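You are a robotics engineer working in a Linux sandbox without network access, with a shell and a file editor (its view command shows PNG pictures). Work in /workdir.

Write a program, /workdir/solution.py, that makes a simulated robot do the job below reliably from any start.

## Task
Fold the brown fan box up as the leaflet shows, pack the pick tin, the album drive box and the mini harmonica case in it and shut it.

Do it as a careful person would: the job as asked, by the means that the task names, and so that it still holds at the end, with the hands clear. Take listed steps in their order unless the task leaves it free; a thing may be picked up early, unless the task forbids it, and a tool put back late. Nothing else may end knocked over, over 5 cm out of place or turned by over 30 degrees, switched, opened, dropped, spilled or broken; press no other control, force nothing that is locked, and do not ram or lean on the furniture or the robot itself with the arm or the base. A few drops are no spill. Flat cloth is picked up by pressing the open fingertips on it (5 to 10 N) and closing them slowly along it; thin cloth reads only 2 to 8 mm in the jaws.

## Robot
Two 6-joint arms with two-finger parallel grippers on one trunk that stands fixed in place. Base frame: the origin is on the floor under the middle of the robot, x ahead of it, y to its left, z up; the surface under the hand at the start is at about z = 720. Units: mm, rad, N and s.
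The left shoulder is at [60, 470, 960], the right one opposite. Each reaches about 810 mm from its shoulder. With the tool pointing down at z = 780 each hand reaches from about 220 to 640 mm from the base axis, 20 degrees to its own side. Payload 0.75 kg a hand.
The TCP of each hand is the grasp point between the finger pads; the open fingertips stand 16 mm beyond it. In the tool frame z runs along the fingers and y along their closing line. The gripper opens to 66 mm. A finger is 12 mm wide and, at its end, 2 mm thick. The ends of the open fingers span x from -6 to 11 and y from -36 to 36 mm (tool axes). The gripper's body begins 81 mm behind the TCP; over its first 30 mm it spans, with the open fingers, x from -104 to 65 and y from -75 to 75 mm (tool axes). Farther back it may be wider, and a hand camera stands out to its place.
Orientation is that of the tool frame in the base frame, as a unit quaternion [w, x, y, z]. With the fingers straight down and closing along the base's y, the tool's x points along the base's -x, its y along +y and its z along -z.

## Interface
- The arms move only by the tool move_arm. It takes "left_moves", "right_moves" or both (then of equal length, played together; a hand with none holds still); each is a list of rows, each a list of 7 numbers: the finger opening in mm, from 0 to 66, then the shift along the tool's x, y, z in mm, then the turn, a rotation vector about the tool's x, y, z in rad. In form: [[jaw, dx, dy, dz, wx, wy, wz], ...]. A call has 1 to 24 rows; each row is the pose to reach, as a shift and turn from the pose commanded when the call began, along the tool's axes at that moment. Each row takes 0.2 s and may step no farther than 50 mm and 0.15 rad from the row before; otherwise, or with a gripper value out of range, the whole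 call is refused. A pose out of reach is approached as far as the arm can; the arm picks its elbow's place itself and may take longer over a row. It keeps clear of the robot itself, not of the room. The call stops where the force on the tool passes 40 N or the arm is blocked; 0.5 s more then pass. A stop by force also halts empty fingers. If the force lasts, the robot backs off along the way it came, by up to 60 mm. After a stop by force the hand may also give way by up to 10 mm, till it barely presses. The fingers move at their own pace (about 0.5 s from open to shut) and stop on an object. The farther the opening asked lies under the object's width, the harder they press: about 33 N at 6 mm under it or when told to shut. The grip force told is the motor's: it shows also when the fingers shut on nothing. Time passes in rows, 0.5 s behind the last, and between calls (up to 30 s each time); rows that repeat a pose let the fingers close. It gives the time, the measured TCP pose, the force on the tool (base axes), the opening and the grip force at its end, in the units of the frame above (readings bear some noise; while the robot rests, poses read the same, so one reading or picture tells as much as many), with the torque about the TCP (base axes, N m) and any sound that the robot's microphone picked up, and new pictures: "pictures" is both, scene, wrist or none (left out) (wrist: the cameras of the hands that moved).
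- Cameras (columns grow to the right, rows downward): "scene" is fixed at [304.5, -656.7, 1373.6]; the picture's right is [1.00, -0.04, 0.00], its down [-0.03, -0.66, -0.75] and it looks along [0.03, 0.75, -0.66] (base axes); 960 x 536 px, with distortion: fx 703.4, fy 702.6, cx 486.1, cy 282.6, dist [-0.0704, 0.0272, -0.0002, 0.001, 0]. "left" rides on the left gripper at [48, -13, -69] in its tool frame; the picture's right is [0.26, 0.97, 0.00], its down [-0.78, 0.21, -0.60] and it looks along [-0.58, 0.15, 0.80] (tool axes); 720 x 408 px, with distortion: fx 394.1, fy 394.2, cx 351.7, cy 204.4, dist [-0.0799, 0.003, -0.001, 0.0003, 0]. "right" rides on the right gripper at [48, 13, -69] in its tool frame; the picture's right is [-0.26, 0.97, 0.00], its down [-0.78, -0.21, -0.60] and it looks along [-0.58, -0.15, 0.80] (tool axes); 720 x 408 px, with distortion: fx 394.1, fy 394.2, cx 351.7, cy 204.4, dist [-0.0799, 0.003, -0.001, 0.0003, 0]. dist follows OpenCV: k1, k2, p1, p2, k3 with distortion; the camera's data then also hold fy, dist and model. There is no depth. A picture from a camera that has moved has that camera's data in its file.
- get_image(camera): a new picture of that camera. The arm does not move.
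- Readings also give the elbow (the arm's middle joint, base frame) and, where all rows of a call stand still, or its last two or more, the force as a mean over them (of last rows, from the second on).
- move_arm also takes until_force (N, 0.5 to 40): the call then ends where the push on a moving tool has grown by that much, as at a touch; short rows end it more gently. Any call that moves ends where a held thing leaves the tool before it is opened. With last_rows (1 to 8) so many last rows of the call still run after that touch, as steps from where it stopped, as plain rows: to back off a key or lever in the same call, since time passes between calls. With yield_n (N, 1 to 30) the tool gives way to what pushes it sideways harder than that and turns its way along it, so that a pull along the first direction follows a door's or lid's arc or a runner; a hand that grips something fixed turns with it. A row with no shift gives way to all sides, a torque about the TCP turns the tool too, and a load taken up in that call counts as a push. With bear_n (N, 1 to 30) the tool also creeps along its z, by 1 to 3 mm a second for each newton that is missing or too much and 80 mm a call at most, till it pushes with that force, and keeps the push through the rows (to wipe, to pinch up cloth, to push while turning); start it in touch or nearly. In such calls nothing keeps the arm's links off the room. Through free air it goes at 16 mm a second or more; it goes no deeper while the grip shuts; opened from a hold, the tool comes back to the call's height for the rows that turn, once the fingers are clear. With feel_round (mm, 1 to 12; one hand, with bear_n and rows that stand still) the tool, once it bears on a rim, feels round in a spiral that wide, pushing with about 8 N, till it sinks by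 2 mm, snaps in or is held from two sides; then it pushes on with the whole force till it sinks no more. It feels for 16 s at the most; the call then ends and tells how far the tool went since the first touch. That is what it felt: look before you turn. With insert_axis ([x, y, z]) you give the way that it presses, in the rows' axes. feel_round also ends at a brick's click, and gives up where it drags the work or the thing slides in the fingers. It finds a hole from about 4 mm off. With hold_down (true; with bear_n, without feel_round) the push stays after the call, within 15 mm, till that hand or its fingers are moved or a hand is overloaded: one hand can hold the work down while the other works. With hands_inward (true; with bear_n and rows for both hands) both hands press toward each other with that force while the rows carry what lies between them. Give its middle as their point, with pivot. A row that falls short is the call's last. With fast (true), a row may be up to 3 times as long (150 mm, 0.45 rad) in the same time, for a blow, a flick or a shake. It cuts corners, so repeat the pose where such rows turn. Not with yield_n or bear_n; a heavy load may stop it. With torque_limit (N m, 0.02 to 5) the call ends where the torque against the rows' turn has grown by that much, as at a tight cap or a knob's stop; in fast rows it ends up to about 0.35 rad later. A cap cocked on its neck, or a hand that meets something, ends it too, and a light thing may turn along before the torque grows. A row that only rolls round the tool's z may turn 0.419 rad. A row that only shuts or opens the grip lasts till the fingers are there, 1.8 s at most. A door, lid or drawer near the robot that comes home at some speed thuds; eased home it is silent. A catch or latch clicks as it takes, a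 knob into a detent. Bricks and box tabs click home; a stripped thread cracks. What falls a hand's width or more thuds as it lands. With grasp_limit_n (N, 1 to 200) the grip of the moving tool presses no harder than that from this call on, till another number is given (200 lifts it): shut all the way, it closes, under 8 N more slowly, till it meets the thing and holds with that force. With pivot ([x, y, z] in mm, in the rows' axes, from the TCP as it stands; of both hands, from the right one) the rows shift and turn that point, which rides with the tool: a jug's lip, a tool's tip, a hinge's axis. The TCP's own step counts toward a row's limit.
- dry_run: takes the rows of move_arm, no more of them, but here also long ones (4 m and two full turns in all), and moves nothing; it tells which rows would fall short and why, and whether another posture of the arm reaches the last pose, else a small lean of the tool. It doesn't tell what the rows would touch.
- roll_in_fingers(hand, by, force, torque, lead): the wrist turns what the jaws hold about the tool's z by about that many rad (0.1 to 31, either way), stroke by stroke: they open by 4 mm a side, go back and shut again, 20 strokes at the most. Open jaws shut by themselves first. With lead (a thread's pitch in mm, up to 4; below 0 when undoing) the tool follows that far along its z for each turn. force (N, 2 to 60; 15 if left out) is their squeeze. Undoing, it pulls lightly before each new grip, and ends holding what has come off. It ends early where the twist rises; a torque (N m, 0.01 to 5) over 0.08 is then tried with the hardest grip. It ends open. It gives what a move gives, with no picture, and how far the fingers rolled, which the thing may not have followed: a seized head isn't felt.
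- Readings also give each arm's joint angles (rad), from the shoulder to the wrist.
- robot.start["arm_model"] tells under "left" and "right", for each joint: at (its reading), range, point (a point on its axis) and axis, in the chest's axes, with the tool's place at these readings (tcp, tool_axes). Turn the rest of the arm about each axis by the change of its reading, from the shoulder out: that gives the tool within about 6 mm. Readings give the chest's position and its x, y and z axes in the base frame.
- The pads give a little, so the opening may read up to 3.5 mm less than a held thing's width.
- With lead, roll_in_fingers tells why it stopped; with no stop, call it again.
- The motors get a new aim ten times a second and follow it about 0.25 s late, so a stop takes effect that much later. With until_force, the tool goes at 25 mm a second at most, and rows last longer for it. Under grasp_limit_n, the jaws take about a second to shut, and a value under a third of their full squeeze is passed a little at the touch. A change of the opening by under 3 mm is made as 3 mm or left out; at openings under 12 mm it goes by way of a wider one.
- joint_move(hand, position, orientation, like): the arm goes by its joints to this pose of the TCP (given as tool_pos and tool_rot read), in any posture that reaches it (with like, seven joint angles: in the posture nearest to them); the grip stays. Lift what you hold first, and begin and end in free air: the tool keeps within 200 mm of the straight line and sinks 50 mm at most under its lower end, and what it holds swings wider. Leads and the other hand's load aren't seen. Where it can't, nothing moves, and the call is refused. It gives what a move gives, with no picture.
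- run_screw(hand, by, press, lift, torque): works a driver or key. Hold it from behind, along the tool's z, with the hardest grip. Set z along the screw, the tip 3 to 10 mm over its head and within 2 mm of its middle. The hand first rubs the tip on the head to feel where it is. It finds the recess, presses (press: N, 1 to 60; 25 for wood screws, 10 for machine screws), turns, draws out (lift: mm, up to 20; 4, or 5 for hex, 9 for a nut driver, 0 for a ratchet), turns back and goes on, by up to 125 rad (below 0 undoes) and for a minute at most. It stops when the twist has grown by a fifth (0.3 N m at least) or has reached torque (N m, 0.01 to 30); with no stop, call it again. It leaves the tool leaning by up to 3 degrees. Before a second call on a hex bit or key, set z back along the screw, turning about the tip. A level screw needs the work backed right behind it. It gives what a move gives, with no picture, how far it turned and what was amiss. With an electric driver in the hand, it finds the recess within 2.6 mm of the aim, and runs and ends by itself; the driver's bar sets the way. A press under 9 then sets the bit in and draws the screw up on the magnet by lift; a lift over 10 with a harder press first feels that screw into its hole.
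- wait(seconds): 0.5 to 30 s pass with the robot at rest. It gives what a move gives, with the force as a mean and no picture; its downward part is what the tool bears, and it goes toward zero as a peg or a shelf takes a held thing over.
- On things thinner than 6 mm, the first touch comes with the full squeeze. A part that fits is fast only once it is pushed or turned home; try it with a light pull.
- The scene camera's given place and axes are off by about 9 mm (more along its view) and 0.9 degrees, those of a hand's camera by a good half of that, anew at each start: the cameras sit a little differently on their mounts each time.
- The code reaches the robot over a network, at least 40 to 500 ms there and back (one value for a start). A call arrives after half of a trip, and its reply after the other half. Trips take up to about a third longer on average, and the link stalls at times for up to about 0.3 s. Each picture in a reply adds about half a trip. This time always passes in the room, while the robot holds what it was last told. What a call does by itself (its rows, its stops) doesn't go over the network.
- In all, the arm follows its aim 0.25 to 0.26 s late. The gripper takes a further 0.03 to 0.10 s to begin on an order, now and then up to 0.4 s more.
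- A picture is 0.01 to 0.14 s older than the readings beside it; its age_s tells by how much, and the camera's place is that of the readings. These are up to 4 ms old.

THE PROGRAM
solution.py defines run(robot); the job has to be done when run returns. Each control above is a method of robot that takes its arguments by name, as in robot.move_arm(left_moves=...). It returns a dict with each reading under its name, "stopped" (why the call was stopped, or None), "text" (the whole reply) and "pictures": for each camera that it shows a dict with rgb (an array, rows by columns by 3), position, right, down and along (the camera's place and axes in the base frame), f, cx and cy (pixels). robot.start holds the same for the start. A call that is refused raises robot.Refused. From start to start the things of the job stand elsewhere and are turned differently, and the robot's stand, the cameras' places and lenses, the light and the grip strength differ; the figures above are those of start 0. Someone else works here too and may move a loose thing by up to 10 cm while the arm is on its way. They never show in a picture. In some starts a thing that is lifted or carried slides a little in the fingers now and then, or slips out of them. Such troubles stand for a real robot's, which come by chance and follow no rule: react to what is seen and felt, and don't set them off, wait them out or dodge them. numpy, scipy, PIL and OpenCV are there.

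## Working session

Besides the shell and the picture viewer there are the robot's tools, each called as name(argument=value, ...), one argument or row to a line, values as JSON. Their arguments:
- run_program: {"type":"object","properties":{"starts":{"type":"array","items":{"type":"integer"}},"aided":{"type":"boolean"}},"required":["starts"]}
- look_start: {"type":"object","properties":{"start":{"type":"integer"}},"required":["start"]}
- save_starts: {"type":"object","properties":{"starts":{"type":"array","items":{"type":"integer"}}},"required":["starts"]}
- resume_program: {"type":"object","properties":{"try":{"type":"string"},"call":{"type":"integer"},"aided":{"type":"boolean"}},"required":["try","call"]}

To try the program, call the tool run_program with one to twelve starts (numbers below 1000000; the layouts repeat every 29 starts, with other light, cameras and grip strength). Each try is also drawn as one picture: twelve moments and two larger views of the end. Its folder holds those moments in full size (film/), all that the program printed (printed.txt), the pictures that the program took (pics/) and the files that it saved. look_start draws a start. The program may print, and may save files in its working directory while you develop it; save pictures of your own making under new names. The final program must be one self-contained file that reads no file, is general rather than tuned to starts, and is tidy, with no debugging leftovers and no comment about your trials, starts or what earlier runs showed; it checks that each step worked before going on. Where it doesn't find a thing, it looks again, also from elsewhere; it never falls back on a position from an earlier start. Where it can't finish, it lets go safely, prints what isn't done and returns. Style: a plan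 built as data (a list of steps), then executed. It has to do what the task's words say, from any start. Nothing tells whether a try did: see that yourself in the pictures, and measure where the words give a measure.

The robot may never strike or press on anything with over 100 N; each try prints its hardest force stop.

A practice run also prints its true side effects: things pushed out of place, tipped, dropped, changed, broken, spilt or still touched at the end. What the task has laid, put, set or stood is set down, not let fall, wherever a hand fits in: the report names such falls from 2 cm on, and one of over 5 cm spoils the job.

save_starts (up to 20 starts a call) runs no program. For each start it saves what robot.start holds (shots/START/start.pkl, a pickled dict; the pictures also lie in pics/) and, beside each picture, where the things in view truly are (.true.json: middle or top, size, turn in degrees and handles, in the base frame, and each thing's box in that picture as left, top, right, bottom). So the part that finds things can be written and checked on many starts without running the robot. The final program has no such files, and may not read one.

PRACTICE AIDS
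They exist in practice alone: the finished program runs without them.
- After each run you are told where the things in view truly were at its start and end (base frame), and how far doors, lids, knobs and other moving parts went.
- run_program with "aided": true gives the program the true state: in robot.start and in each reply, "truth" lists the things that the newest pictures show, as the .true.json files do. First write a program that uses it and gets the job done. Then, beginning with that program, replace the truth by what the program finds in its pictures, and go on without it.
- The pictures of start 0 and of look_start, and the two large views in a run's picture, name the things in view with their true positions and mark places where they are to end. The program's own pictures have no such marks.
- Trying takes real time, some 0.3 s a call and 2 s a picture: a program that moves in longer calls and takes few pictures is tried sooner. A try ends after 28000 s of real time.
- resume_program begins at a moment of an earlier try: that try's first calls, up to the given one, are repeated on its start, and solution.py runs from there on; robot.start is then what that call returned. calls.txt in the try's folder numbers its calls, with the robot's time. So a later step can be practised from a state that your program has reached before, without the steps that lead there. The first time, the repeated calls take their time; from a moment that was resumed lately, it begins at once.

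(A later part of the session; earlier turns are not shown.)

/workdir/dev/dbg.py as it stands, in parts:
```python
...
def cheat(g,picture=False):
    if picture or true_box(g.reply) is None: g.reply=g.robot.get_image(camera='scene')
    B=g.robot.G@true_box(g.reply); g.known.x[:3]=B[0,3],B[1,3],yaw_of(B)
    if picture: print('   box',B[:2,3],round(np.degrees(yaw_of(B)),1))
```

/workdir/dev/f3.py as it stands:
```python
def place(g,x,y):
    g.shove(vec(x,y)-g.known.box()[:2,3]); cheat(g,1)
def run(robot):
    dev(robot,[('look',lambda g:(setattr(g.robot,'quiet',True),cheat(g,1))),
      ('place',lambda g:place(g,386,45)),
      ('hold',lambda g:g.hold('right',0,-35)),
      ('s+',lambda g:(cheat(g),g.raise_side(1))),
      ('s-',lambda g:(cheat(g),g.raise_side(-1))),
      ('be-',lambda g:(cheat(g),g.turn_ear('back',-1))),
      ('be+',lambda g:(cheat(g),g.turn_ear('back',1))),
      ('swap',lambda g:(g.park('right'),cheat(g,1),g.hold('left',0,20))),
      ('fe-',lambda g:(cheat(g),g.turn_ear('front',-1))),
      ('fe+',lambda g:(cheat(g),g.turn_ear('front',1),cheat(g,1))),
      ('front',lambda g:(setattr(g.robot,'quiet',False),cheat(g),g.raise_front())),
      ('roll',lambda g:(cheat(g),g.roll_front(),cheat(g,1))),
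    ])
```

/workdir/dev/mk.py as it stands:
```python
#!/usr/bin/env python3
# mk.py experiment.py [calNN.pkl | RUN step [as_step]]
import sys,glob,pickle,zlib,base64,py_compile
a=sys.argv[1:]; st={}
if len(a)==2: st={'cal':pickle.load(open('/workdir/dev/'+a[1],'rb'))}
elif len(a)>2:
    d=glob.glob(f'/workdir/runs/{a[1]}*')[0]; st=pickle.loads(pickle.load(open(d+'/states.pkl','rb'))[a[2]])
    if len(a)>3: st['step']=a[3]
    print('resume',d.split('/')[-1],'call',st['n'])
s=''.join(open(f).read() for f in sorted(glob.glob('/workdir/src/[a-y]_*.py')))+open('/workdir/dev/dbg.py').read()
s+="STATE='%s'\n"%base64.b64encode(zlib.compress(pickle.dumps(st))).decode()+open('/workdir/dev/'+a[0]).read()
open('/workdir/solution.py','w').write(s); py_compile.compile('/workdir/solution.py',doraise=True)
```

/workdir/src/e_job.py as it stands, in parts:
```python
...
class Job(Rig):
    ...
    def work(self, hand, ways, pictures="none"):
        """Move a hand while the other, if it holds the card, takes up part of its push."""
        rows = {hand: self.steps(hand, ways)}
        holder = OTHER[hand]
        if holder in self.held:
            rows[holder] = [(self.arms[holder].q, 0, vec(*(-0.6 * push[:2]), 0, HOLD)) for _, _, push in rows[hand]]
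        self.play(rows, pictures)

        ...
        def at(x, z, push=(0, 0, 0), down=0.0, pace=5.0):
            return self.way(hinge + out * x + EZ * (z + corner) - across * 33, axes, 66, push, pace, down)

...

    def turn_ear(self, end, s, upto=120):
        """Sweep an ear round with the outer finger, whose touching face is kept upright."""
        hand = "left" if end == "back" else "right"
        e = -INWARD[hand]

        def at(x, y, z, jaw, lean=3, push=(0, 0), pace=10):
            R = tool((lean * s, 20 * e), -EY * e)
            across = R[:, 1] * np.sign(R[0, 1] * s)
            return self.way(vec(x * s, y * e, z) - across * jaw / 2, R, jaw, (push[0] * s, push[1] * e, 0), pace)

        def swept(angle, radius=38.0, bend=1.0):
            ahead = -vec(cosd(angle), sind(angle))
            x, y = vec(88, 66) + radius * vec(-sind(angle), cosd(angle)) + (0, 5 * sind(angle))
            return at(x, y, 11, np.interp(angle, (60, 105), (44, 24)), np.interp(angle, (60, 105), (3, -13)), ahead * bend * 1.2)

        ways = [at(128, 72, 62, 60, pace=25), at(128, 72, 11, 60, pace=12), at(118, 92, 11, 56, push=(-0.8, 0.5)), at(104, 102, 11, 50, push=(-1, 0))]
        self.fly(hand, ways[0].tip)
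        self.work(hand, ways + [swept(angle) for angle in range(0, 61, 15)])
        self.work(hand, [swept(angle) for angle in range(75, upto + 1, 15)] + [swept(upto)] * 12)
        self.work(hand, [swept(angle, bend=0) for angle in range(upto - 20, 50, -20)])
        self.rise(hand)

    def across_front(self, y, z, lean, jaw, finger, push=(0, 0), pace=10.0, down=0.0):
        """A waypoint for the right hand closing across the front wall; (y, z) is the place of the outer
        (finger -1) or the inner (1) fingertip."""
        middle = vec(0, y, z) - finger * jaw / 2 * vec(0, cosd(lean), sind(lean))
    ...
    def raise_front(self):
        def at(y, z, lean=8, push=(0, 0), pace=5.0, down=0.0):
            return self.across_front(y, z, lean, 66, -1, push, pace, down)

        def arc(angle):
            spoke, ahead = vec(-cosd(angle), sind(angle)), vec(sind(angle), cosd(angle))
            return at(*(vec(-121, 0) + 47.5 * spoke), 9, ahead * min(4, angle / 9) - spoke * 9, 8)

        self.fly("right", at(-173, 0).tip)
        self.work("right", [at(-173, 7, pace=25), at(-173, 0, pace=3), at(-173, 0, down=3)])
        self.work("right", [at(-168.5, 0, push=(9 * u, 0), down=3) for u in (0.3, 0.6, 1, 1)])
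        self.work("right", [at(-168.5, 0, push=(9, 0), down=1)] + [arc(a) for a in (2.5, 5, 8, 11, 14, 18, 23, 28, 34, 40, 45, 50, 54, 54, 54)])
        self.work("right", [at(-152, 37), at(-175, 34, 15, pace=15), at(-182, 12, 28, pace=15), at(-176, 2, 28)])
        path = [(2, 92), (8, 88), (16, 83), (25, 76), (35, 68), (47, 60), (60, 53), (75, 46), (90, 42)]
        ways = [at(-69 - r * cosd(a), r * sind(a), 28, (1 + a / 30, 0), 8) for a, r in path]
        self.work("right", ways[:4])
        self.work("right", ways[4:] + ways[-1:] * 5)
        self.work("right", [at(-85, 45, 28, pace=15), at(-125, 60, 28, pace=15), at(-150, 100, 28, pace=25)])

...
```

```bash
cd /workdir && python3 - <<'E'
s=open('src/e_job.py').read()
s=s.replace("def turn_ear(self, end, s, upto=120):","def turn_ear(self, end, s, upto=150):")
s=s.replace("np.interp(angle, (60, 105), (3, -13))","np.interp(angle, (60, 105, 150), (3, -13, -17))")
s=s.replace('''        self.work(hand, [swept(angle, bend=0) for angle in range(upto - 20, 50, -20)])
''','''        self.work(hand, [swept(angle, bend=0) for angle in range(upto - 20, 50, -20)])
        if end == "front":
            self.work(hand, [at(55, 92, 62, 44, pace=20), at(104, 30, 62, 56, pace=25), at(104, 30, 35, 56, pace=15),
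                             at(86.5, 30, 35, 56, push=(-1.5, 0), pace=6), at(86.5, 30, 35, 56, push=(-1.5, 0))])
            self.work(hand, [at(100, 30, 35, 56)])
''')
s=s.replace("(75, 46), (90, 42)]","(75, 46), (84, 42)]")
open('src/e_job.py','w').write(s)
s=open('dev/f3.py').read()
s=s.replace("('fe-',lambda g:(cheat(g),","('fe-',lambda g:(setattr(g.robot,'quiet',True),cheat(g),")
open('dev/f3.py','w').write(s)
E
python3 dev/mk.py f3.py 040 fe-
```

```text
resume 040_start17 call 60
```

resume_program(
  try="040_start17",
  call=60,
  aided=true,
)

```text
start 17: the program ran to its end; ended at 192 s after 27 calls; force stops 0; side effects: fan box is still touched; fan box front is still touched; fan box inner is still touched; picture: runs/042_start17/film.png
truly, at the start (base frame, mm): brown fan box middle [441.0, 89.0, 722.0], turned 8.0 degrees; pick tin middle [438.0, -224.0, 732.0], turned 85.0 degrees; brown fan box inside top [441.0, 90.0, 723.0], turned 8.0 degrees; album drive box middle [364.0, -223.0, 733.0], turned 89.0 degrees; mini harmonica case middle [294.0, -222.0, 734.0], turned 94.0 degrees; folded tour t-shirt middle [431.0, -441.0, 772.0], turned -90.0 degrees; folded tour t-shirt middle [427.0, -439.0, 751.0], turned -89.0 degrees; merchandise tray middle [366.0, -223.0, 725.0], turned 89.0 degrees; folded tour t-shirt middle [427.0, -445.0, 730.0], turned -91.0 degrees; brown fan box left side middle [332.0, 72.0, 722.0], turned to 0.0 degrees (shut 90.0, open 0.0); brown fan box left front ear middle [346.0, -21.0, 722.0], turned to -0.0 degrees (shut 90.0, open 0.0); brown fan box left back ear middle [318.0, 164.0, 721.0], turned to 0.0 degrees (shut 90.0, open 0.0); brown fan box front wall middle [455.0, -4.0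, 722.0], turned to -0.0 degrees (shut 90.0, open 0.0); brown fan box wall top middle [459.0, -31.0, 722.0], turned to -0.0 degrees (shut 90.0, open 0.0); brown fan box inner wall middle [463.0, -57.0, 722.0], turned to 0.0 degrees (shut 90.0, open 0.0); brown fan box back wall middle [428.0, 181.0, 722.0], turned to 0.2 degrees (shut 90.0, open 0.0)
truly, at the end (base frame, mm): brown fan box middle [395.0, 48.0, 721.0], turned 4.0 degrees; brown fan box inside top [395.0, 49.0, 723.0], turned 4.0 degrees; mini harmonica case middle [294.0, -222.0, 734.0], turned 94.0 degrees; brown fan box wall top middle [400.0, -17.0, 770.0], turned to 88.1 degrees (shut 90.0, open 0.0); brown fan box inner wall middle [398.0, 5.0, 756.0], turned to 38.0 degrees (shut 90.0, open 0.0); brown fan box front wall middle [400.0, -21.0, 746.0], turned to 90.5 degrees (shut 90.0, open 0.0); brown fan box back wall middle [388.0, 141.0, 722.0], turned to 0.1 degrees (shut 90.0, open 0.0); brown fan box left back ear middle [330.0, 117.0, 745.0], turned to 72.3 degrees (shut 90.0, open 0.0); brown fan box right back ear middle [450.0, 127.0, 745.0], turned to 69.5 degrees (shut 90.0, open 0.0); brown fan box left side middle [309.0, 41.0, 746.0], turned to 91.5 degrees (shut 90.0, open 0.0); brown fan box right side middle [481.0, 54.0, 746.0], turned to 91.4 degrees (shut 90.0, open 0.0); brown fan box lid middle [382.0, 228.0, 722.0], turned to -0.1 degrees (shut 90.0, open 0.0); brown fan box left lid wing middle [282.0, 224.0, 722.0], turned to 0.0 degrees (shut 90.0, open 0.0); brown fan box right lid wing middle [481.0, 239.0, 722.0], turned to 0.1 degrees (shut 90.0, open 0.0); merchandise tray middle [366.0, -223.0, 725.0], turned 89.0 degrees; brown fan box lid flap middle [376.0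, 312.0, 722.0], turned to 0.0 degrees (shut 90.0, open 0.0)
truly, parts that move: brown fan box left side turns from 90 (shut) to 0 (open) degrees: 0 at the start, 0 to 160.7 on the way, 91.5 at the end; brown fan box left front ear turns from 90 (shut) to 0 (open) degrees: -0 at the start, -77.9 to 164.7 on the way, 92.5 at the end; brown fan box left back ear turns from 90 (shut) to 0 (open) degrees: 0 at the start, -77.9 to 130.6 on the way, 72.3 at the end; brown fan box front wall turns from 90 (shut) to 0 (open) degrees: -0 at the start, -0.2 to 90.6 on the way, 90.5 at the end; brown fan box wall top turns from 90 (shut) to 0 (open) degrees: -0 at the start, -0 to 88.1 on the way, 88.1 at the end; brown fan box inner wall turns from 90 (shut) to 0 (open) degrees: 0 at the start, 0 to 38.5 on the way, 38 at the end; brown fan box back wall turns from 90 (shut) to 0 (open) degrees: 0.2 at the start, 0 to 0.2 on the way, 0.1 at the end; brown fan box right side turns from 90 (shut) to 0 (open) degrees: 0 at the start, 0 to 161 on the way, 91.4 at the end
== fe- @ 60
62 r [-35 -88  11] e[-2  2 -1] F[-6 -6  2] w44 | fe-=67 
63 r [-63 -33   8] e[-5  3  1] F[-5 -5  2] w24 | fe-=165 s-=85 
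64 r [-33 -84  11] e[0 0 0] F[ 7  6 -5] w40 | fe-=92 
65 r [-59 -30  34] e[ 0  0 -2] F[-10  -9   3] w56 | s-=92 
== fe+ @ 67
69 r [ 31 -87  11] e[-2  2 -1] F[10  6 -5] w44 | fe+=70 
70 r [ 61 -38   8] e[ 3 -2  1] F[-6 -7  2] w24 | fe+=160 s+=85 
71 r [ 34 -86  10] e[ 2 -2 -1] F[-7 -7  4] w40 | fe+=90 
72 r [ 57 -29  35] e[-1  1 -2] F[17 14 -6] w57 | s+=92 
   box [393.9  42.9] 2.9
== front @ 75
77 r [   0 -142    4] e[ 0 -1 -1] F[1 1 8] w64 |  
78 r [   0 -137    5] e[ 0 -2  0] F[ -6 -20  11] w66 |  
79 r [   1 -123   39] e[ 1 -7 -4] F[ -9 -23  13] w66 | inner=37 top=10 
80 r [   1 -148   16] e[ 1 -1 -1] F[-8 -6  6] w64 | inner=15 top=0 
81 r [   1 -111   46] e[ 1 -3 -1] F[-1 -4 -5] w65 | inner=30 top=10 front=12 
82 r [  1 -41  64] e[1 3 7] F[ -8 -14   9] w65 | inner=16 top=2 front=91 fe+=93 
83 r [   1 -121  116] e[1 0 0] F[ 8  6 -4] w64 | fe+=90 front=46 
== roll @ 83
84 r [ -7 -91  74] e[-7  4  0] F[-6 -7  1] w45 | inner=17 top=3 front=84 
85 r [-13 -57  63] e[-13   8  -3] F[-8 -9  4] w45 | inner=37 top=23 front=91 fe+=91 
86 r [-10 -52  37] e[-10   3  -6] F[-9 -5  5] w45 | top=64 fe+=90 
87 r [ -4 -53  26] e[-4 -1 -5] F[1 1 1] w35 | top=88 fe+=91 box[2 1] 1 stopped in row 4 (right hand): the held thing left the tool; the commanded pose is now the measured one
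ll',lambda g:(cheat(g),g.roll_front(),cheat(g,1))),
                               ~~~~~~~~~~~~^^
  File "solution.py", line 754, in roll_front
    self.work("right", [outer(36, 20, 40, (3, -6)), outer(28, 11.5, 35, (3, -5.5))], "wrist")
    ~~~~~~~~~^^^^^^^^^^^^^^^^^^^^^^^^^^^^^^^^^^^^^^^^^^^^^^^^^^^^^^^^^^^^^^^^^^^^^^^^^^^^^^^^
  File "solution.py", line 630, in work
    self.play(rows, pictures)
    ~~~~~~~~~^^^^^^^^^^^^^^^^
  File "solution.py", line 546, in play
    raise Failed(f"the arm was stopped: {self.reply['stopped'] or 'out of reach'}")
<run_path>.Failed: the arm was stopped: stopped in row 4 (right hand): the held thing left the tool; the commanded pose is now the measured one

{'s+': 92, 'fe+': 91, 'be+': 70, 's-': 92, 'be-': 72, 'fe-': 92, 'inner': 37, 'top': 88, 'front': 91}
```

```bash
cd /workdir && wc -l src/*.py dev/*.py && cat src/a_geom.py src/b_box.py
```

```text
  136 src/a_geom.py
   77 src/b_box.py
  211 src/c_vis.py
  127 src/d_move.py
  208 src/e_job.py
   14 dev/an1.py
   18 dev/an2.py
   23 dev/an3.py
   36 dev/cal1.py
   15 dev/cal2.py
   64 dev/dbg.py
   16 dev/e1.py
   25 dev/e2.py
   42 dev/e3.py
   21 dev/e4.py
   20 dev/e5.py
   27 dev/e6.py
   25 dev/e7.py
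   46 dev/e8.py
   45 dev/e9.py
   18 dev/f1.py
   24 dev/f2.py
   16 dev/f3.py
   31 dev/f4.py
   42 dev/f5.py
   21 dev/fing.py
   28 dev/fing2.py
   58 dev/fit0.py
   26 dev/g1.py
   31 dev/g2.py
   13 dev/idn.py
   20 dev/kin.py
   24 dev/lay.py
   57 dev/lib0.py
   12 dev/mk.py
   10 dev/mont.py
   11 dev/templ.py
   14 dev/top.py
   18 dev/vis0.py
 1670 total
import cv2
import numpy as np
from scipy.spatial.transform import Rotation

HANDS = ("left", "right")
SIDE = {"left": -1, "right": 1}
TABLE = 720.0
EX, EY, EZ = np.eye(3)


class Failed(Exception):
    """A step could not be done."""


# ---------------------------------------------------------------- geometry

def vec(*v):
    return np.array(v, float)


def unit(v):
    return np.asarray(v, float) / np.linalg.norm(v)


def sind(a):
    return np.sin(np.radians(a))


def cosd(a):
    return np.cos(np.radians(a))


def turn(rotvec):
    return cv2.Rodrigues(np.asarray(rotvec, float))[0]


def turn_of(R):
    return Rotation.from_matrix(R).as_rotvec()


def rot_y(a):
    c, s = np.cos(a), np.sin(a)
    return np.array([[c, 0, s], [0, 1, 0], [-s, 0, c]])


def rot_z(a):
    c, s = np.cos(a), np.sin(a)
    return np.array([[c, -s, 0], [s, c, 0], [0, 0, 1]])


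def pose(R=np.eye(3), p=(0, 0, 0)):
    T = np.eye(4)
    T[:3, :3], T[:3, 3] = R, p
    return T


def inverse(T):
    return pose(T[:3, :3].T, -T[:3, :3].T @ T[:3, 3])


def apply(T, points):
    return np.asarray(points, float) @ T[:3, :3].T + T[:3, 3]


def nudge(x):
    """The pose for a small turn x[:3] and shift x[3:]."""
    return pose(turn(x[:3]), x[3:6])


def about(point, axis, degrees):
    R = turn(unit(axis) * np.radians(degrees))
    return pose(R, point - R @ point)


def aim(z, y):
    """Tool axes with the fingers along z, closing as nearly along y as can be."""
    z = unit(z)
    y = unit(np.asarray(y, float) - z * (z @ y))
    return np.c_[np.cross(y, z), y, z]


def between(A, B, u):
    R = A[:3, :3] @ turn(turn_of(A[:3, :3].T @ B[:3, :3]) * u)
    return pose(R, A[:3, 3] + (B[:3, 3] - A[:3, 3]) * u)


# -------------------------------------------------------------- kinematics

UPPER_ARM = vec(59.55, 0, 300)
FOREARM = 300.0
HAND = 199.7
REACH = 597.0
Q_LOW = vec(-3.0, -1.78, 0.06, -3.0, -1.8, -3.0)
Q_HIGH = vec(3.0, 1.2, 3.08, 3.0, 2.16, 3.0)
TIP = vec(5.5, 0, 16)


def shoulder(hand):
    return vec(60, -470 * SIDE[hand], 960)


def chain(hand, q):
    """The TCP's pose, and each joint's axis and a point on it."""
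    s, S = SIDE[hand], shoulder(hand)
    R1 = rot_z(s * q[0])
    R2 = R1 @ rot_y(q[1])
    R3 = R2 @ rot_y(q[2])
    R4 = R3 @ rot_z(s * q[3])
    R = R4 @ rot_y(q[4]) @ rot_z(s * q[5])
    E = S + R2 @ UPPER_ARM
    W = E + R3[:, 2] * FOREARM
    axes = np.array([s * EZ, R1[:, 1], R1[:, 1], s * R3[:, 2], R4[:, 1], s * R[:, 2]])
    return pose(R, W + R[:, 2] * HAND), axes, np.array([S, S, E, W, W, W])


def joints_for(hand, T, reach=REACH):
    """Elbow-up joint angles for a TCP pose; None where it is out of reach."""
    s = SIDE[hand]
    d = T[:3, 3] - T[:3, 2] * HAND - shoulder(hand)
    far, upper = np.linalg.norm(d), np.linalg.norm(UPPER_ARM)
    if not 170 < far < reach:
        return None
    heading, slope = np.arctan2(d[1], d[0]), np.arccos(d[2] / far)
    a = np.arccos((upper ** 2 + far ** 2 - FOREARM ** 2) / (2 * upper * far))
    b = np.arccos((FOREARM ** 2 + far ** 2 - upper ** 2) / (2 * FOREARM * far))
    q2 = slope - a - np.arctan2(UPPER_ARM[0], UPPER_ARM[2])
    M = (rot_z(heading) @ rot_y(slope + b)).T @ T[:3, :3]
    q = vec(s * heading, q2, slope + b - q2, s * np.arctan2(M[1, 2], M[0, 2]),
            np.arccos(np.clip(M[2, 2], -1, 1)), s * np.arctan2(M[2, 1], -M[2, 0]))
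    return q if np.all(q > Q_LOW) and np.all(q < Q_HIGH) else None


def read_joints(reply, hand):
    return np.array(reply[hand + "_joint angles"], float)[[0, 1, 3, 4, 5, 6]]


# ----------------------------------------------------------------- the box
# Box frame: origin on the table under the middle of the floor, x to the box's right,
# y toward the lid, z up. Panels are given as they lie in the flat blank.

CARD = 2.2


def mirrored(half):
    return half + [(-x, y) for x, y in half[::-1]]


def panel_table():
    """name: (parent, point on the crease, the crease's axis, outline)."""
    table = {
        "floor": (None, None, None, mirrored([(86.5, -69), (86.5, 69)])),
        "front": ("floor", (0, -69), -EX, mirrored([(87.2, -117), (87.2, -69)])),
        "top": ("front", (0, -117), -EX, mirrored([(83.4, -124), (83.4, -117)])),
        "inner": ("top", (0, -124), -EX, mirrored(
            [(29.5, -168.5), (31, -171.3), (63, -171.3), (64.3, -168.5), (81.2, -168.5), (83.4, -124)])),
        "back": ("floor", (0, 69), EX, mirrored([(86, 69), (86, 117)])),
        "lid": ("back", (0, 117), EX, mirrored([(82, 117), (82, 122.3), (83, 239.1), (83, 245.4)])),
        "flap": ("lid", (0, 245.4), EX, mirrored([(77.4, 245.4), (66, 285)])),
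    }
    pairs = {
        "side": ("floor", (86.5, 0), -EY, [(86.5, -65.7), (134.5, -65.7), (134.5, 65.7), (86.5, 65.7)]),
        "front ear": ("side", (0, -65.7), -EX,
                      [(89.4, -124.3), (123.1, -124.3), (133, -104.3), (133, -65.7), (89.4, -65.7)]),
        "back ear": ("side", (0, 65.7), EX, [(89.4, 65.7), (133, 65.7), (133, 100.5), (123, 120), (89.4, 120)]),
        "wing": ("lid", (82, 0), -EY, [(82, 122.3), (90, 124.3), (98, 129.7), (106, 138.6), (114, 150.6),
                                       (122.5, 166.3), (122.5, 223.1), (83, 239.1)]),
    }
    for s, mark in ((1, "+"), (-1, "-")):
        for name, (parent, (x, y), axis, outline) in pairs.items():
            table[name + mark] = (parent + mark if parent in pairs else parent, (s * x, y),
                                  axis * (1, s, 1), [(s * x, y) for x, y in outline[::s]])
    return table


PANELS = panel_table()
CREASES = [name for name in PANELS if name != "floor"]
SLOTS = [[(x, -64.2), (x, -60), (x + 37, -60), (x + 37, -64.2)] for x in (-65.6, 28.6)]


def panel_poses(angles):
    """Where each panel is in the box frame, for crease angles in degrees."""
    poses = {"floor": np.eye(4)}
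    for name in CREASES:
        parent, point, axis, _ = PANELS[name]
        poses[name] = poses[parent] @ about(vec(*point, CARD / 2), axis, angles.get(name, 0.0))
    return poses


def edge_samples(step=3.0):
    """Points along the panels' outlines: panel, place, outward normal, and whether the edge is a cut one."""
    polygons = {name: np.array(p[3], np.float32) for name, p in PANELS.items()}
    out = []
    for name, outline in [(n, p[3]) for n, p in PANELS.items()] + [("floor", slot) for slot in SLOTS]:
        corners = np.array(outline, float)
        for a, b in zip(corners, np.roll(corners, -1, 0)):
            length = np.linalg.norm(b - a)
            if length < 4.1:
                continue
            d = (b - a) / length
            normal, count = vec(d[1], -d[0]), max(1, int((length - 3) / step))
            for u in 1.5 + (length - 3) * (np.arange(count) + 0.5) / count:
                beyond = tuple(a + d * u + normal * 0.8)
                cut = all(cv2.pointPolygonTest(poly, beyond, False) < 0
                          for other, poly in polygons.items() if other != name)
                out.append((list(PANELS).index(name), *(a + d * u), *normal, cut))
    out = np.array(out)
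    flat = np.zeros((len(out), 1))
    return out[:, 0].astype(int), np.c_[out[:, 1:3], flat], np.c_[out[:, 3:5], flat], out[:, 5] > 0


EDGE_PANEL, EDGE_POINT, EDGE_NORMAL, EDGE_CUT = edge_samples()
```

```bash
cd /workdir && cat src/c_vis.py src/d_move.py
```

```text
# ------------------------------------------------------------------ vision

MOUNT = {"left": pose(turn([-0.5431, -0.4181, 1.2643]), [48.3, -12.9, -69.2]),
         "right": pose(turn([-0.4483, -0.5825, 1.7589]), [48.3, 12.9, -69.2])}


class Picture:
    """A picture with its lens, and the joint readings that go with it."""

    def __init__(self, reply, camera):
        data = reply["pictures"][camera]
        self.camera, self.rgb = camera, np.asarray(data["rgb"])
        self.focal = vec(data["f"], data.get("fy", data["f"]))
        self.centre = vec(data["cx"], data["cy"])
        self.dist = np.asarray(data.get("dist", np.zeros(5)), float)
        u, _, v = np.linalg.svd(np.c_[data["right"], data["down"], data["along"]])
        self.stated = pose(u @ v, data["position"])
        self.q = read_joints(reply, camera) if camera in HANDS else None
        self.width = reply[camera + "_width"] if camera in HANDS else None
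        self.smooth = cv2.GaussianBlur(self.rgb.astype(np.float32), (0, 0), 0.7)

    def project(self, points):
        """Pixels of points in the camera's frame; those far outside the view land outside the picture."""
        z = np.maximum(points[..., 2], 1e-3)
        x, y = np.clip(points[..., 0] / z, -1.5, 1.5), np.clip(points[..., 1] / z, -1.0, 1.0)
        k1, k2, p1, p2, k3 = self.dist
        r = x * x + y * y
        return np.stack([x * k + 2 * p1 * x * y + p2 * (r + 2 * x * x),
                         y * k + p1 * (r + 2 * y * y) + 2 * p2 * x * y], -1) * self.focal + self.centre

    def sample(self, uv, image=None):
        uv = uv.astype(np.float32)
        return cv2.remap(self.smooth if image is None else image, uv[..., 0], uv[..., 1], cv2.INTER_LINEAR,
                         borderMode=cv2.BORDER_CONSTANT, borderValue=(np.nan,) * 4)

    def normals(self, points, along, outward):
        """Pixels of edge points and the edges' outward normals there; all given in the camera's frame."""
        uv = self.project(points)
        t = self.project(points + along * 0.5) - uv
        n = np.c_[t[:, 1], -t[:, 0]] / (np.linalg.norm(t, axis=1)[:, None] + 1e-9)
        return uv, n * np.sign(((self.project(points + outward * 0.5) - uv) * n).sum(1))[:, None]

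    def find_edges(self, uv, n, span, score):
        """The best edge within span pixels along each normal. score rates the colour profiles:
        it is given a function that tells the colours so many pixels outside the candidate."""
        margin = 18
        s = np.arange(-2 * span - margin, 2 * span + margin + 1) * 0.5
        profile = self.sample(uv[:, None] + n[:, None] * s[None, :, None])
        index = np.arange(margin, len(s) - margin)
        strength, valid = score(lambda px: profile[:, index + int(2 * px)])
        strength = np.nan_to_num(strength)
        rating = np.where(valid, strength, 0) * (1 - 0.3 * (s[index] / span) ** 2)
        best, rows = rating.argmax(1), np.arange(len(uv))
        found = (rating[rows, best] > 10) & (best > 0) & (best < len(index) - 1)
        best = np.clip(best, 1, len(index) - 2)
        a, b, c = (strength[rows, best + k] for k in (-1, 0, 1))
        fine = np.clip(0.5 * (a - c) / np.minimum(a - 2 * b + c, -1e-6), -1, 1)
        return found, uv + n * (s[index][best] + 0.5 * fine)[:, None]


def redness(rgb):
    return np.log((rgb[..., 0] + 4) / (rgb[..., 1] + 4))


def is_card(rgb):
    yellowness = np.log((rgb[..., 1] + 4) / (rgb[..., 2] + 4))
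    return (redness(rgb) > 0.1) & (rgb[..., 0] > 55) & (yellowness < 0.62) & (yellowness > 0.1)


def is_table(rgb):
    return (redness(rgb) < -0.08) & (rgb[..., 1] > 36) & (rgb[..., 1] > rgb[..., 2] * 0.95)


def card_to_table(at):
    outside = np.any([is_table(at(px)) for px in (2, 4, 6, 8.5)], 0)
    return at(-1)[..., 0] - at(1)[..., 0], is_card(at(-2.5)) & outside


def finger_to_card(at):
    return at(1)[..., 0] - at(-1)[..., 0], is_card(at(3)) & (at(-3)[..., 0] < 0.55 * at(3)[..., 0])


def robust_fit(residuals, x, information, centre, scale, steps=3):
    """Gauss-Newton steps on Cauchy-weighted residuals with a Gaussian prior. Gives x and its information."""
    delta = 1e-3 / np.sqrt(np.diag(information))
    r = residuals(x)
    J = np.array([(residuals(x + d * e) - r) / d for d, e in zip(delta, np.eye(len(x)))]).T
    start, base = x, r
    for _ in range(steps * 3):
        r = base + J @ (x - start)
        w = 0.25 / (scale ** 2 + r ** 2)
        total = information + (J.T * w) @ J
        x = x - np.linalg.solve(total, J.T @ (w * r) + information @ (x - centre))
    return x, total


def finger_outline(width):
    """Points on the fingers' outlines near their tips, with the edges' directions and outward sides."""
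    points, along, outward = [], [], []
    for s in (-1, 1):
        near, far = vec(10.5, s * width / 2, 16), vec(0.7, s * width / 2, 16)
        edges = [(far, near - far, EZ, np.linspace(0.15, 0.85, 12)),
                 (far, vec(-0.18, 0, -1), -EX, np.linspace(2, 26, 12)),
                 (near + (0, s * 1.45, 0), vec(0.23, s * 0.29, -1), vec(1, s, 0), np.linspace(3, 22, 10))]
        for origin, direction, side, steps in edges:
            points += [origin + direction * u for u in steps]
            along += [unit(direction)] * len(steps)
            outward += [side] * len(steps)
    return np.array(points), np.array(along), np.array(outward)


def fit_fingers(pictures):
    """The pose of a hand's camera in the frame of its fingertips, from pictures of the fingers over card."""
    hand = pictures[0].camera
    x, information = np.zeros(6), np.diag(1 / vec(0.012, 0.012, 0.012, 5, 5, 5) ** 2)

    def to_camera(x):
        return inverse(MOUNT[hand] @ nudge(x))

    for span in (70, 50, 30, 16, 8, 4, 3):
        T, seen = to_camera(x), []
        for picture in pictures:
            points, along, outward = finger_outline(picture.width)
            uv, n = picture.normals(apply(T, points), along @ T[:3, :3].T, outward @ T[:3, :3].T)
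            found, edge = picture.find_edges(uv, n, span, finger_to_card)
            seen.append((points[found], edge[found], n[found]))
        points, edge, n = (np.concatenate(part) for part in zip(*seen))
        if len(points) < 40:
            return None

        def residuals(x):
            return ((pictures[0].project(apply(to_camera(x), points)) - edge) * n).sum(1)

        x, _ = robust_fit(residuals, x, information, 0, span / 5)
    if np.median(np.abs(residuals(x))) > 1.2:
        return None
    return pose(p=-TIP) @ MOUNT[hand] @ nudge(x)


class Estimate:
    """What is known of the box's place, the arms' joint offsets and the cameras' mounts, with its spread."""
    BOX, SCENE = slice(0, 3), slice(3, 9)
    ARM = {"left": slice(9, 27), "right": slice(27, 45)}
    ARM_SPREAD = [0.02, 0.025, 0.025, 0.05, 0.04, 0.04] + [0.004] * 3 + [2.5] * 3 + [0.02] * 3 + [5] * 3

    def __init__(self):
        self.x = np.zeros(45)
        self.spread = np.diag(np.r_[12, 12, 0.03, [0.012] * 3, [7] * 3, self.ARM_SPREAD * 2] ** 2)
        self.camera_at_tip = {hand: pose(p=-TIP) @ MOUNT[hand] for hand in HANDS}

    def box(self, x=None):
        x = self.x if x is None else x
        return pose(rot_z(x[2]), [x[0], x[1], TABLE])

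    def loosen_box(self, shift, degrees):
        self.spread[self.BOX, self.BOX] += np.diag(vec(shift, shift, np.radians(degrees)) ** 2)

    def arm_terms(self, hand, x=None):
        a = (self.x if x is None else x)[self.ARM[hand]]
        middle = vec(380, 0, TABLE)
        return a[:6], pose(p=middle) @ nudge(a[6:12]) @ pose(p=-middle), MOUNT[hand] @ nudge(a[12:])

    def hand_camera(self, hand, q, x=None):
        offsets, base, mount = self.arm_terms(hand, x)
        return base @ chain(hand, q + offsets)[0] @ mount

    def camera(self, picture, x=None):
        if picture.camera in HANDS:
            return self.hand_camera(picture.camera, picture.q, x)
        return picture.stated @ nudge((self.x if x is None else x)[self.SCENE])

    def tip(self, hand, q):
        return self.hand_camera(hand, q) @ inverse(self.camera_at_tip[hand])

    def joints(self, hand, tip, reach=REACH):
        offsets, base, mount = self.arm_terms(hand)
        q = joints_for(hand, inverse(base) @ tip @ self.camera_at_tip[hand] @ inverse(mount), reach)
        return None if q is None or np.any(np.abs(q - offsets)[3:] > 3.02) else q - offsets

    def see_flat(self, picture, spans=(40, 30, 20, 12, 8, 5, 3), keep=True):
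        """Take in a picture of the flat blank. Gives the number of edge points that fit."""
        points = EDGE_POINT[EDGE_CUT] + EZ * CARD
        outward = EDGE_NORMAL[EDGE_CUT]
        along = np.cross(outward, EZ)
        wobble = vec(0.006, 0.006, 0.004, 0.8, 0.8, 0.8) * (1 if picture.camera in HANDS else 0.1)
        centre = np.r_[self.x, np.zeros(6)]
        information = np.diag(np.r_[np.zeros(45), 1 / wobble ** 2])
        information[:45, :45] = np.linalg.inv(self.spread)

        def to_camera(x):
            return inverse(self.camera(picture, x) @ nudge(x[45:])) @ self.box(x)

        x = centre
        for span in spans:
            T = to_camera(x)
            uv, n = picture.normals(apply(T, points), along @ T[:3, :3].T, outward @ T[:3, :3].T)
            found, edge = picture.find_edges(uv, n, span, card_to_table)
            if found.sum() < 15:
                return 0

            def residuals(x):
                return ((picture.project(apply(to_camera(x), points[found])) - edge[found]) * n[found]).sum(1)

            x, total = robust_fit(residuals, x, information, centre, span / 5)
        self.last = (x[45:], found.sum(), np.median(np.abs(residuals(x))), (x - centre) @ information @ (x - centre), to_camera(x))
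        if keep:
            self.x, self.spread = x[:45], np.linalg.inv(total)[:45, :45]
        return int((np.abs(residuals(x)) < 1.5).sum())


# ------------------------------------------------------------------ motion

STIFFNESS = vec(43, 265, 227, 78, 37, 10.4) * 1000      # N mm per rad
FRICTION = vec(0.002, 0.015, 0.007, 0.002, 0.002, 0.002)  # rad by which a moving joint trails


def sag(q):
    """How far gravity pulls each joint off its command."""
    upper, fore = np.sin(q[1] + 0.196), np.sin(q[1] + q[2])
    return vec(0, 0.015 * upper + 0.0105 * fore, 0.0088 * fore, 0, 0, 0)


def quaternion(R):
    x, y, z, w = Rotation.from_matrix(R).as_quat()
    return [float(w), float(x), float(y), float(z)]


class Way:
    """A waypoint: the fingertips' pose, the opening, the force that they are to exert, the least force
    with which they are to press on the table besides, and mm per row on the way."""

    def __init__(self, tip, jaw=None, push=(0, 0, 0), pace=25.0, press=0.0):
        self.tip, self.jaw, self.push, self.pace = tip, jaw, np.r_[push, press].astype(float), pace


class Arm:
    """One arm's commanded state."""

    def __init__(self, name, reply):
        self.name, self.jaw = name, 66.0
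        self.restart(reply)

    def restart(self, reply):
        """The robot now aims at the pose that it reads."""
        self.q = self.loaded = read_joints(reply, self.name)
        self.command = chain(self.name, self.q)[0]
        self.push = np.zeros(4)
        self.drag = np.zeros(6)
        self.trim = np.zeros(6)

    def command_for(self, q, push):
        """The TCP command that brings the soft joints to q while they exert push."""
        T, axes, points = chain(self.name, q)
        loaded = q + np.cross(axes, apply(T, TIP) - points) @ (push[:3] - EZ * push[3]) / STIFFNESS
        self.drag = np.clip(self.drag + (loaded - self.loaded) / 0.003, -1, 1)
        if push[3] > 0.5:
            self.drag[1:3] = 1, 0
        self.q, self.loaded, self.push = q, loaded, push
        self.q_command = loaded - sag(q) + FRICTION * self.drag + self.trim
        return chain(self.name, self.q_command)[0]


class Rig:
    """The robot, moved in true coordinates."""

    def __init__(self, robot):
        self.robot, self.reply = robot, robot.start
        self.known = Estimate()
        self.arms = {hand: Arm(hand, robot.start) for hand in HANDS}

    def tip(self, hand):
        """Where the fingertips are."""
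        return self.known.tip(hand, read_joints(self.reply, hand))

    def goal(self, hand):
        """Where the fingertips were told to be."""
        return self.known.tip(hand, self.arms[hand].q)

    def swing(self, hand, q):
        """Go by the joints, through free air."""
        arm = self.arms[hand]
        arm.trim = np.zeros(6)
        arm.command = arm.command_for(q, np.zeros(4))
        self.reply = self.robot.joint_move(
            hand=hand, position=arm.command[:3, 3].tolist(), orientation=quaternion(arm.command[:3, :3]),
            like=np.insert(q, 2, 0).tolist())

    def steps(self, hand, ways):
        """Rows (joints, opening, push) along straight lines through the waypoints."""
        arm = self.arms[hand]
        at, q, jaw, push, rows = self.goal(hand), arm.q, arm.jaw, arm.push, []
        for way in ways:
            angle = np.linalg.norm(turn_of(at[:3, :3].T @ way.tip[:3, :3]))
            length = np.linalg.norm(way.tip[:3, 3] - at[:3, 3])
            count = int(max(length / way.pace, angle / min(0.13, way.pace * 0.015), 0.5) + 0.999)
            end_jaw = jaw if way.jaw is None else way.jaw
            for u in np.arange(1, count + 1) / count:
                q = self.known.joints(hand, between(at, way.tip, u))
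                if q is None:
                    raise Failed(f"the {hand} hand cannot reach {np.round(way.tip[:3, 3])}")
                rows.append((q, jaw + (end_jaw - jaw) * u, push + (way.push - push) * u))
            at, jaw, push = way.tip, end_jaw, way.push
        return rows

    def play(self, rows, pictures="none", **options):
        """Play rows (joints, opening, push) of one hand or both."""
        count = max(len(r) for r in rows.values())
        commands = {hand: [] for hand in rows}
        for i in range(count):
            fresh = {}
            for hand, mine in rows.items():
                q, jaw, push = mine[min(i, len(mine) - 1)]
                before = commands[hand][-1][0] if commands[hand] else self.arms[hand].command
                fresh[hand] = before, self.arms[hand].command_for(q, push), jaw
            parts = int(max(max(np.linalg.norm((b - a)[:3, 3]) / 48, np.linalg.norm(turn_of(a[:3, :3].T @ b[:3, :3])) / 0.145)
                            for a, b, _ in fresh.values())) + 1
            for hand, (a, b, jaw) in fresh.items():
                commands[hand] += [(between(a, b, (k + 1) / parts), jaw) for k in range(parts)]
        count = max(len(c) for c in commands.values())
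        for first in range(0, count, 24):
            moves = {}
            for hand, mine in commands.items():
                arm, back = self.arms[hand], inverse(self.arms[hand].command)
                part = mine[first:first + 24]
                moves[hand + "_moves"] = [[float(jaw), *(back @ T)[:3, 3].tolist(), *turn_of((back @ T)[:3, :3]).tolist()]
                                          for T, jaw in part]
                arm.command, arm.jaw = part[-1]
            self.reply = self.robot.move_arm(pictures=pictures if first + 24 >= count else "none", **moves, **options)
            if self.reply["stopped"] or "out of reach" in self.reply["text"]:
                for arm in self.arms.values():
                    arm.restart(self.reply)
                raise Failed(f"the arm was stopped: {self.reply['stopped'] or 'out of reach'}")

    def move(self, pictures="none", **ways):
        self.play({hand: self.steps(hand, mine) for hand, mine in ways.items()}, pictures)
```

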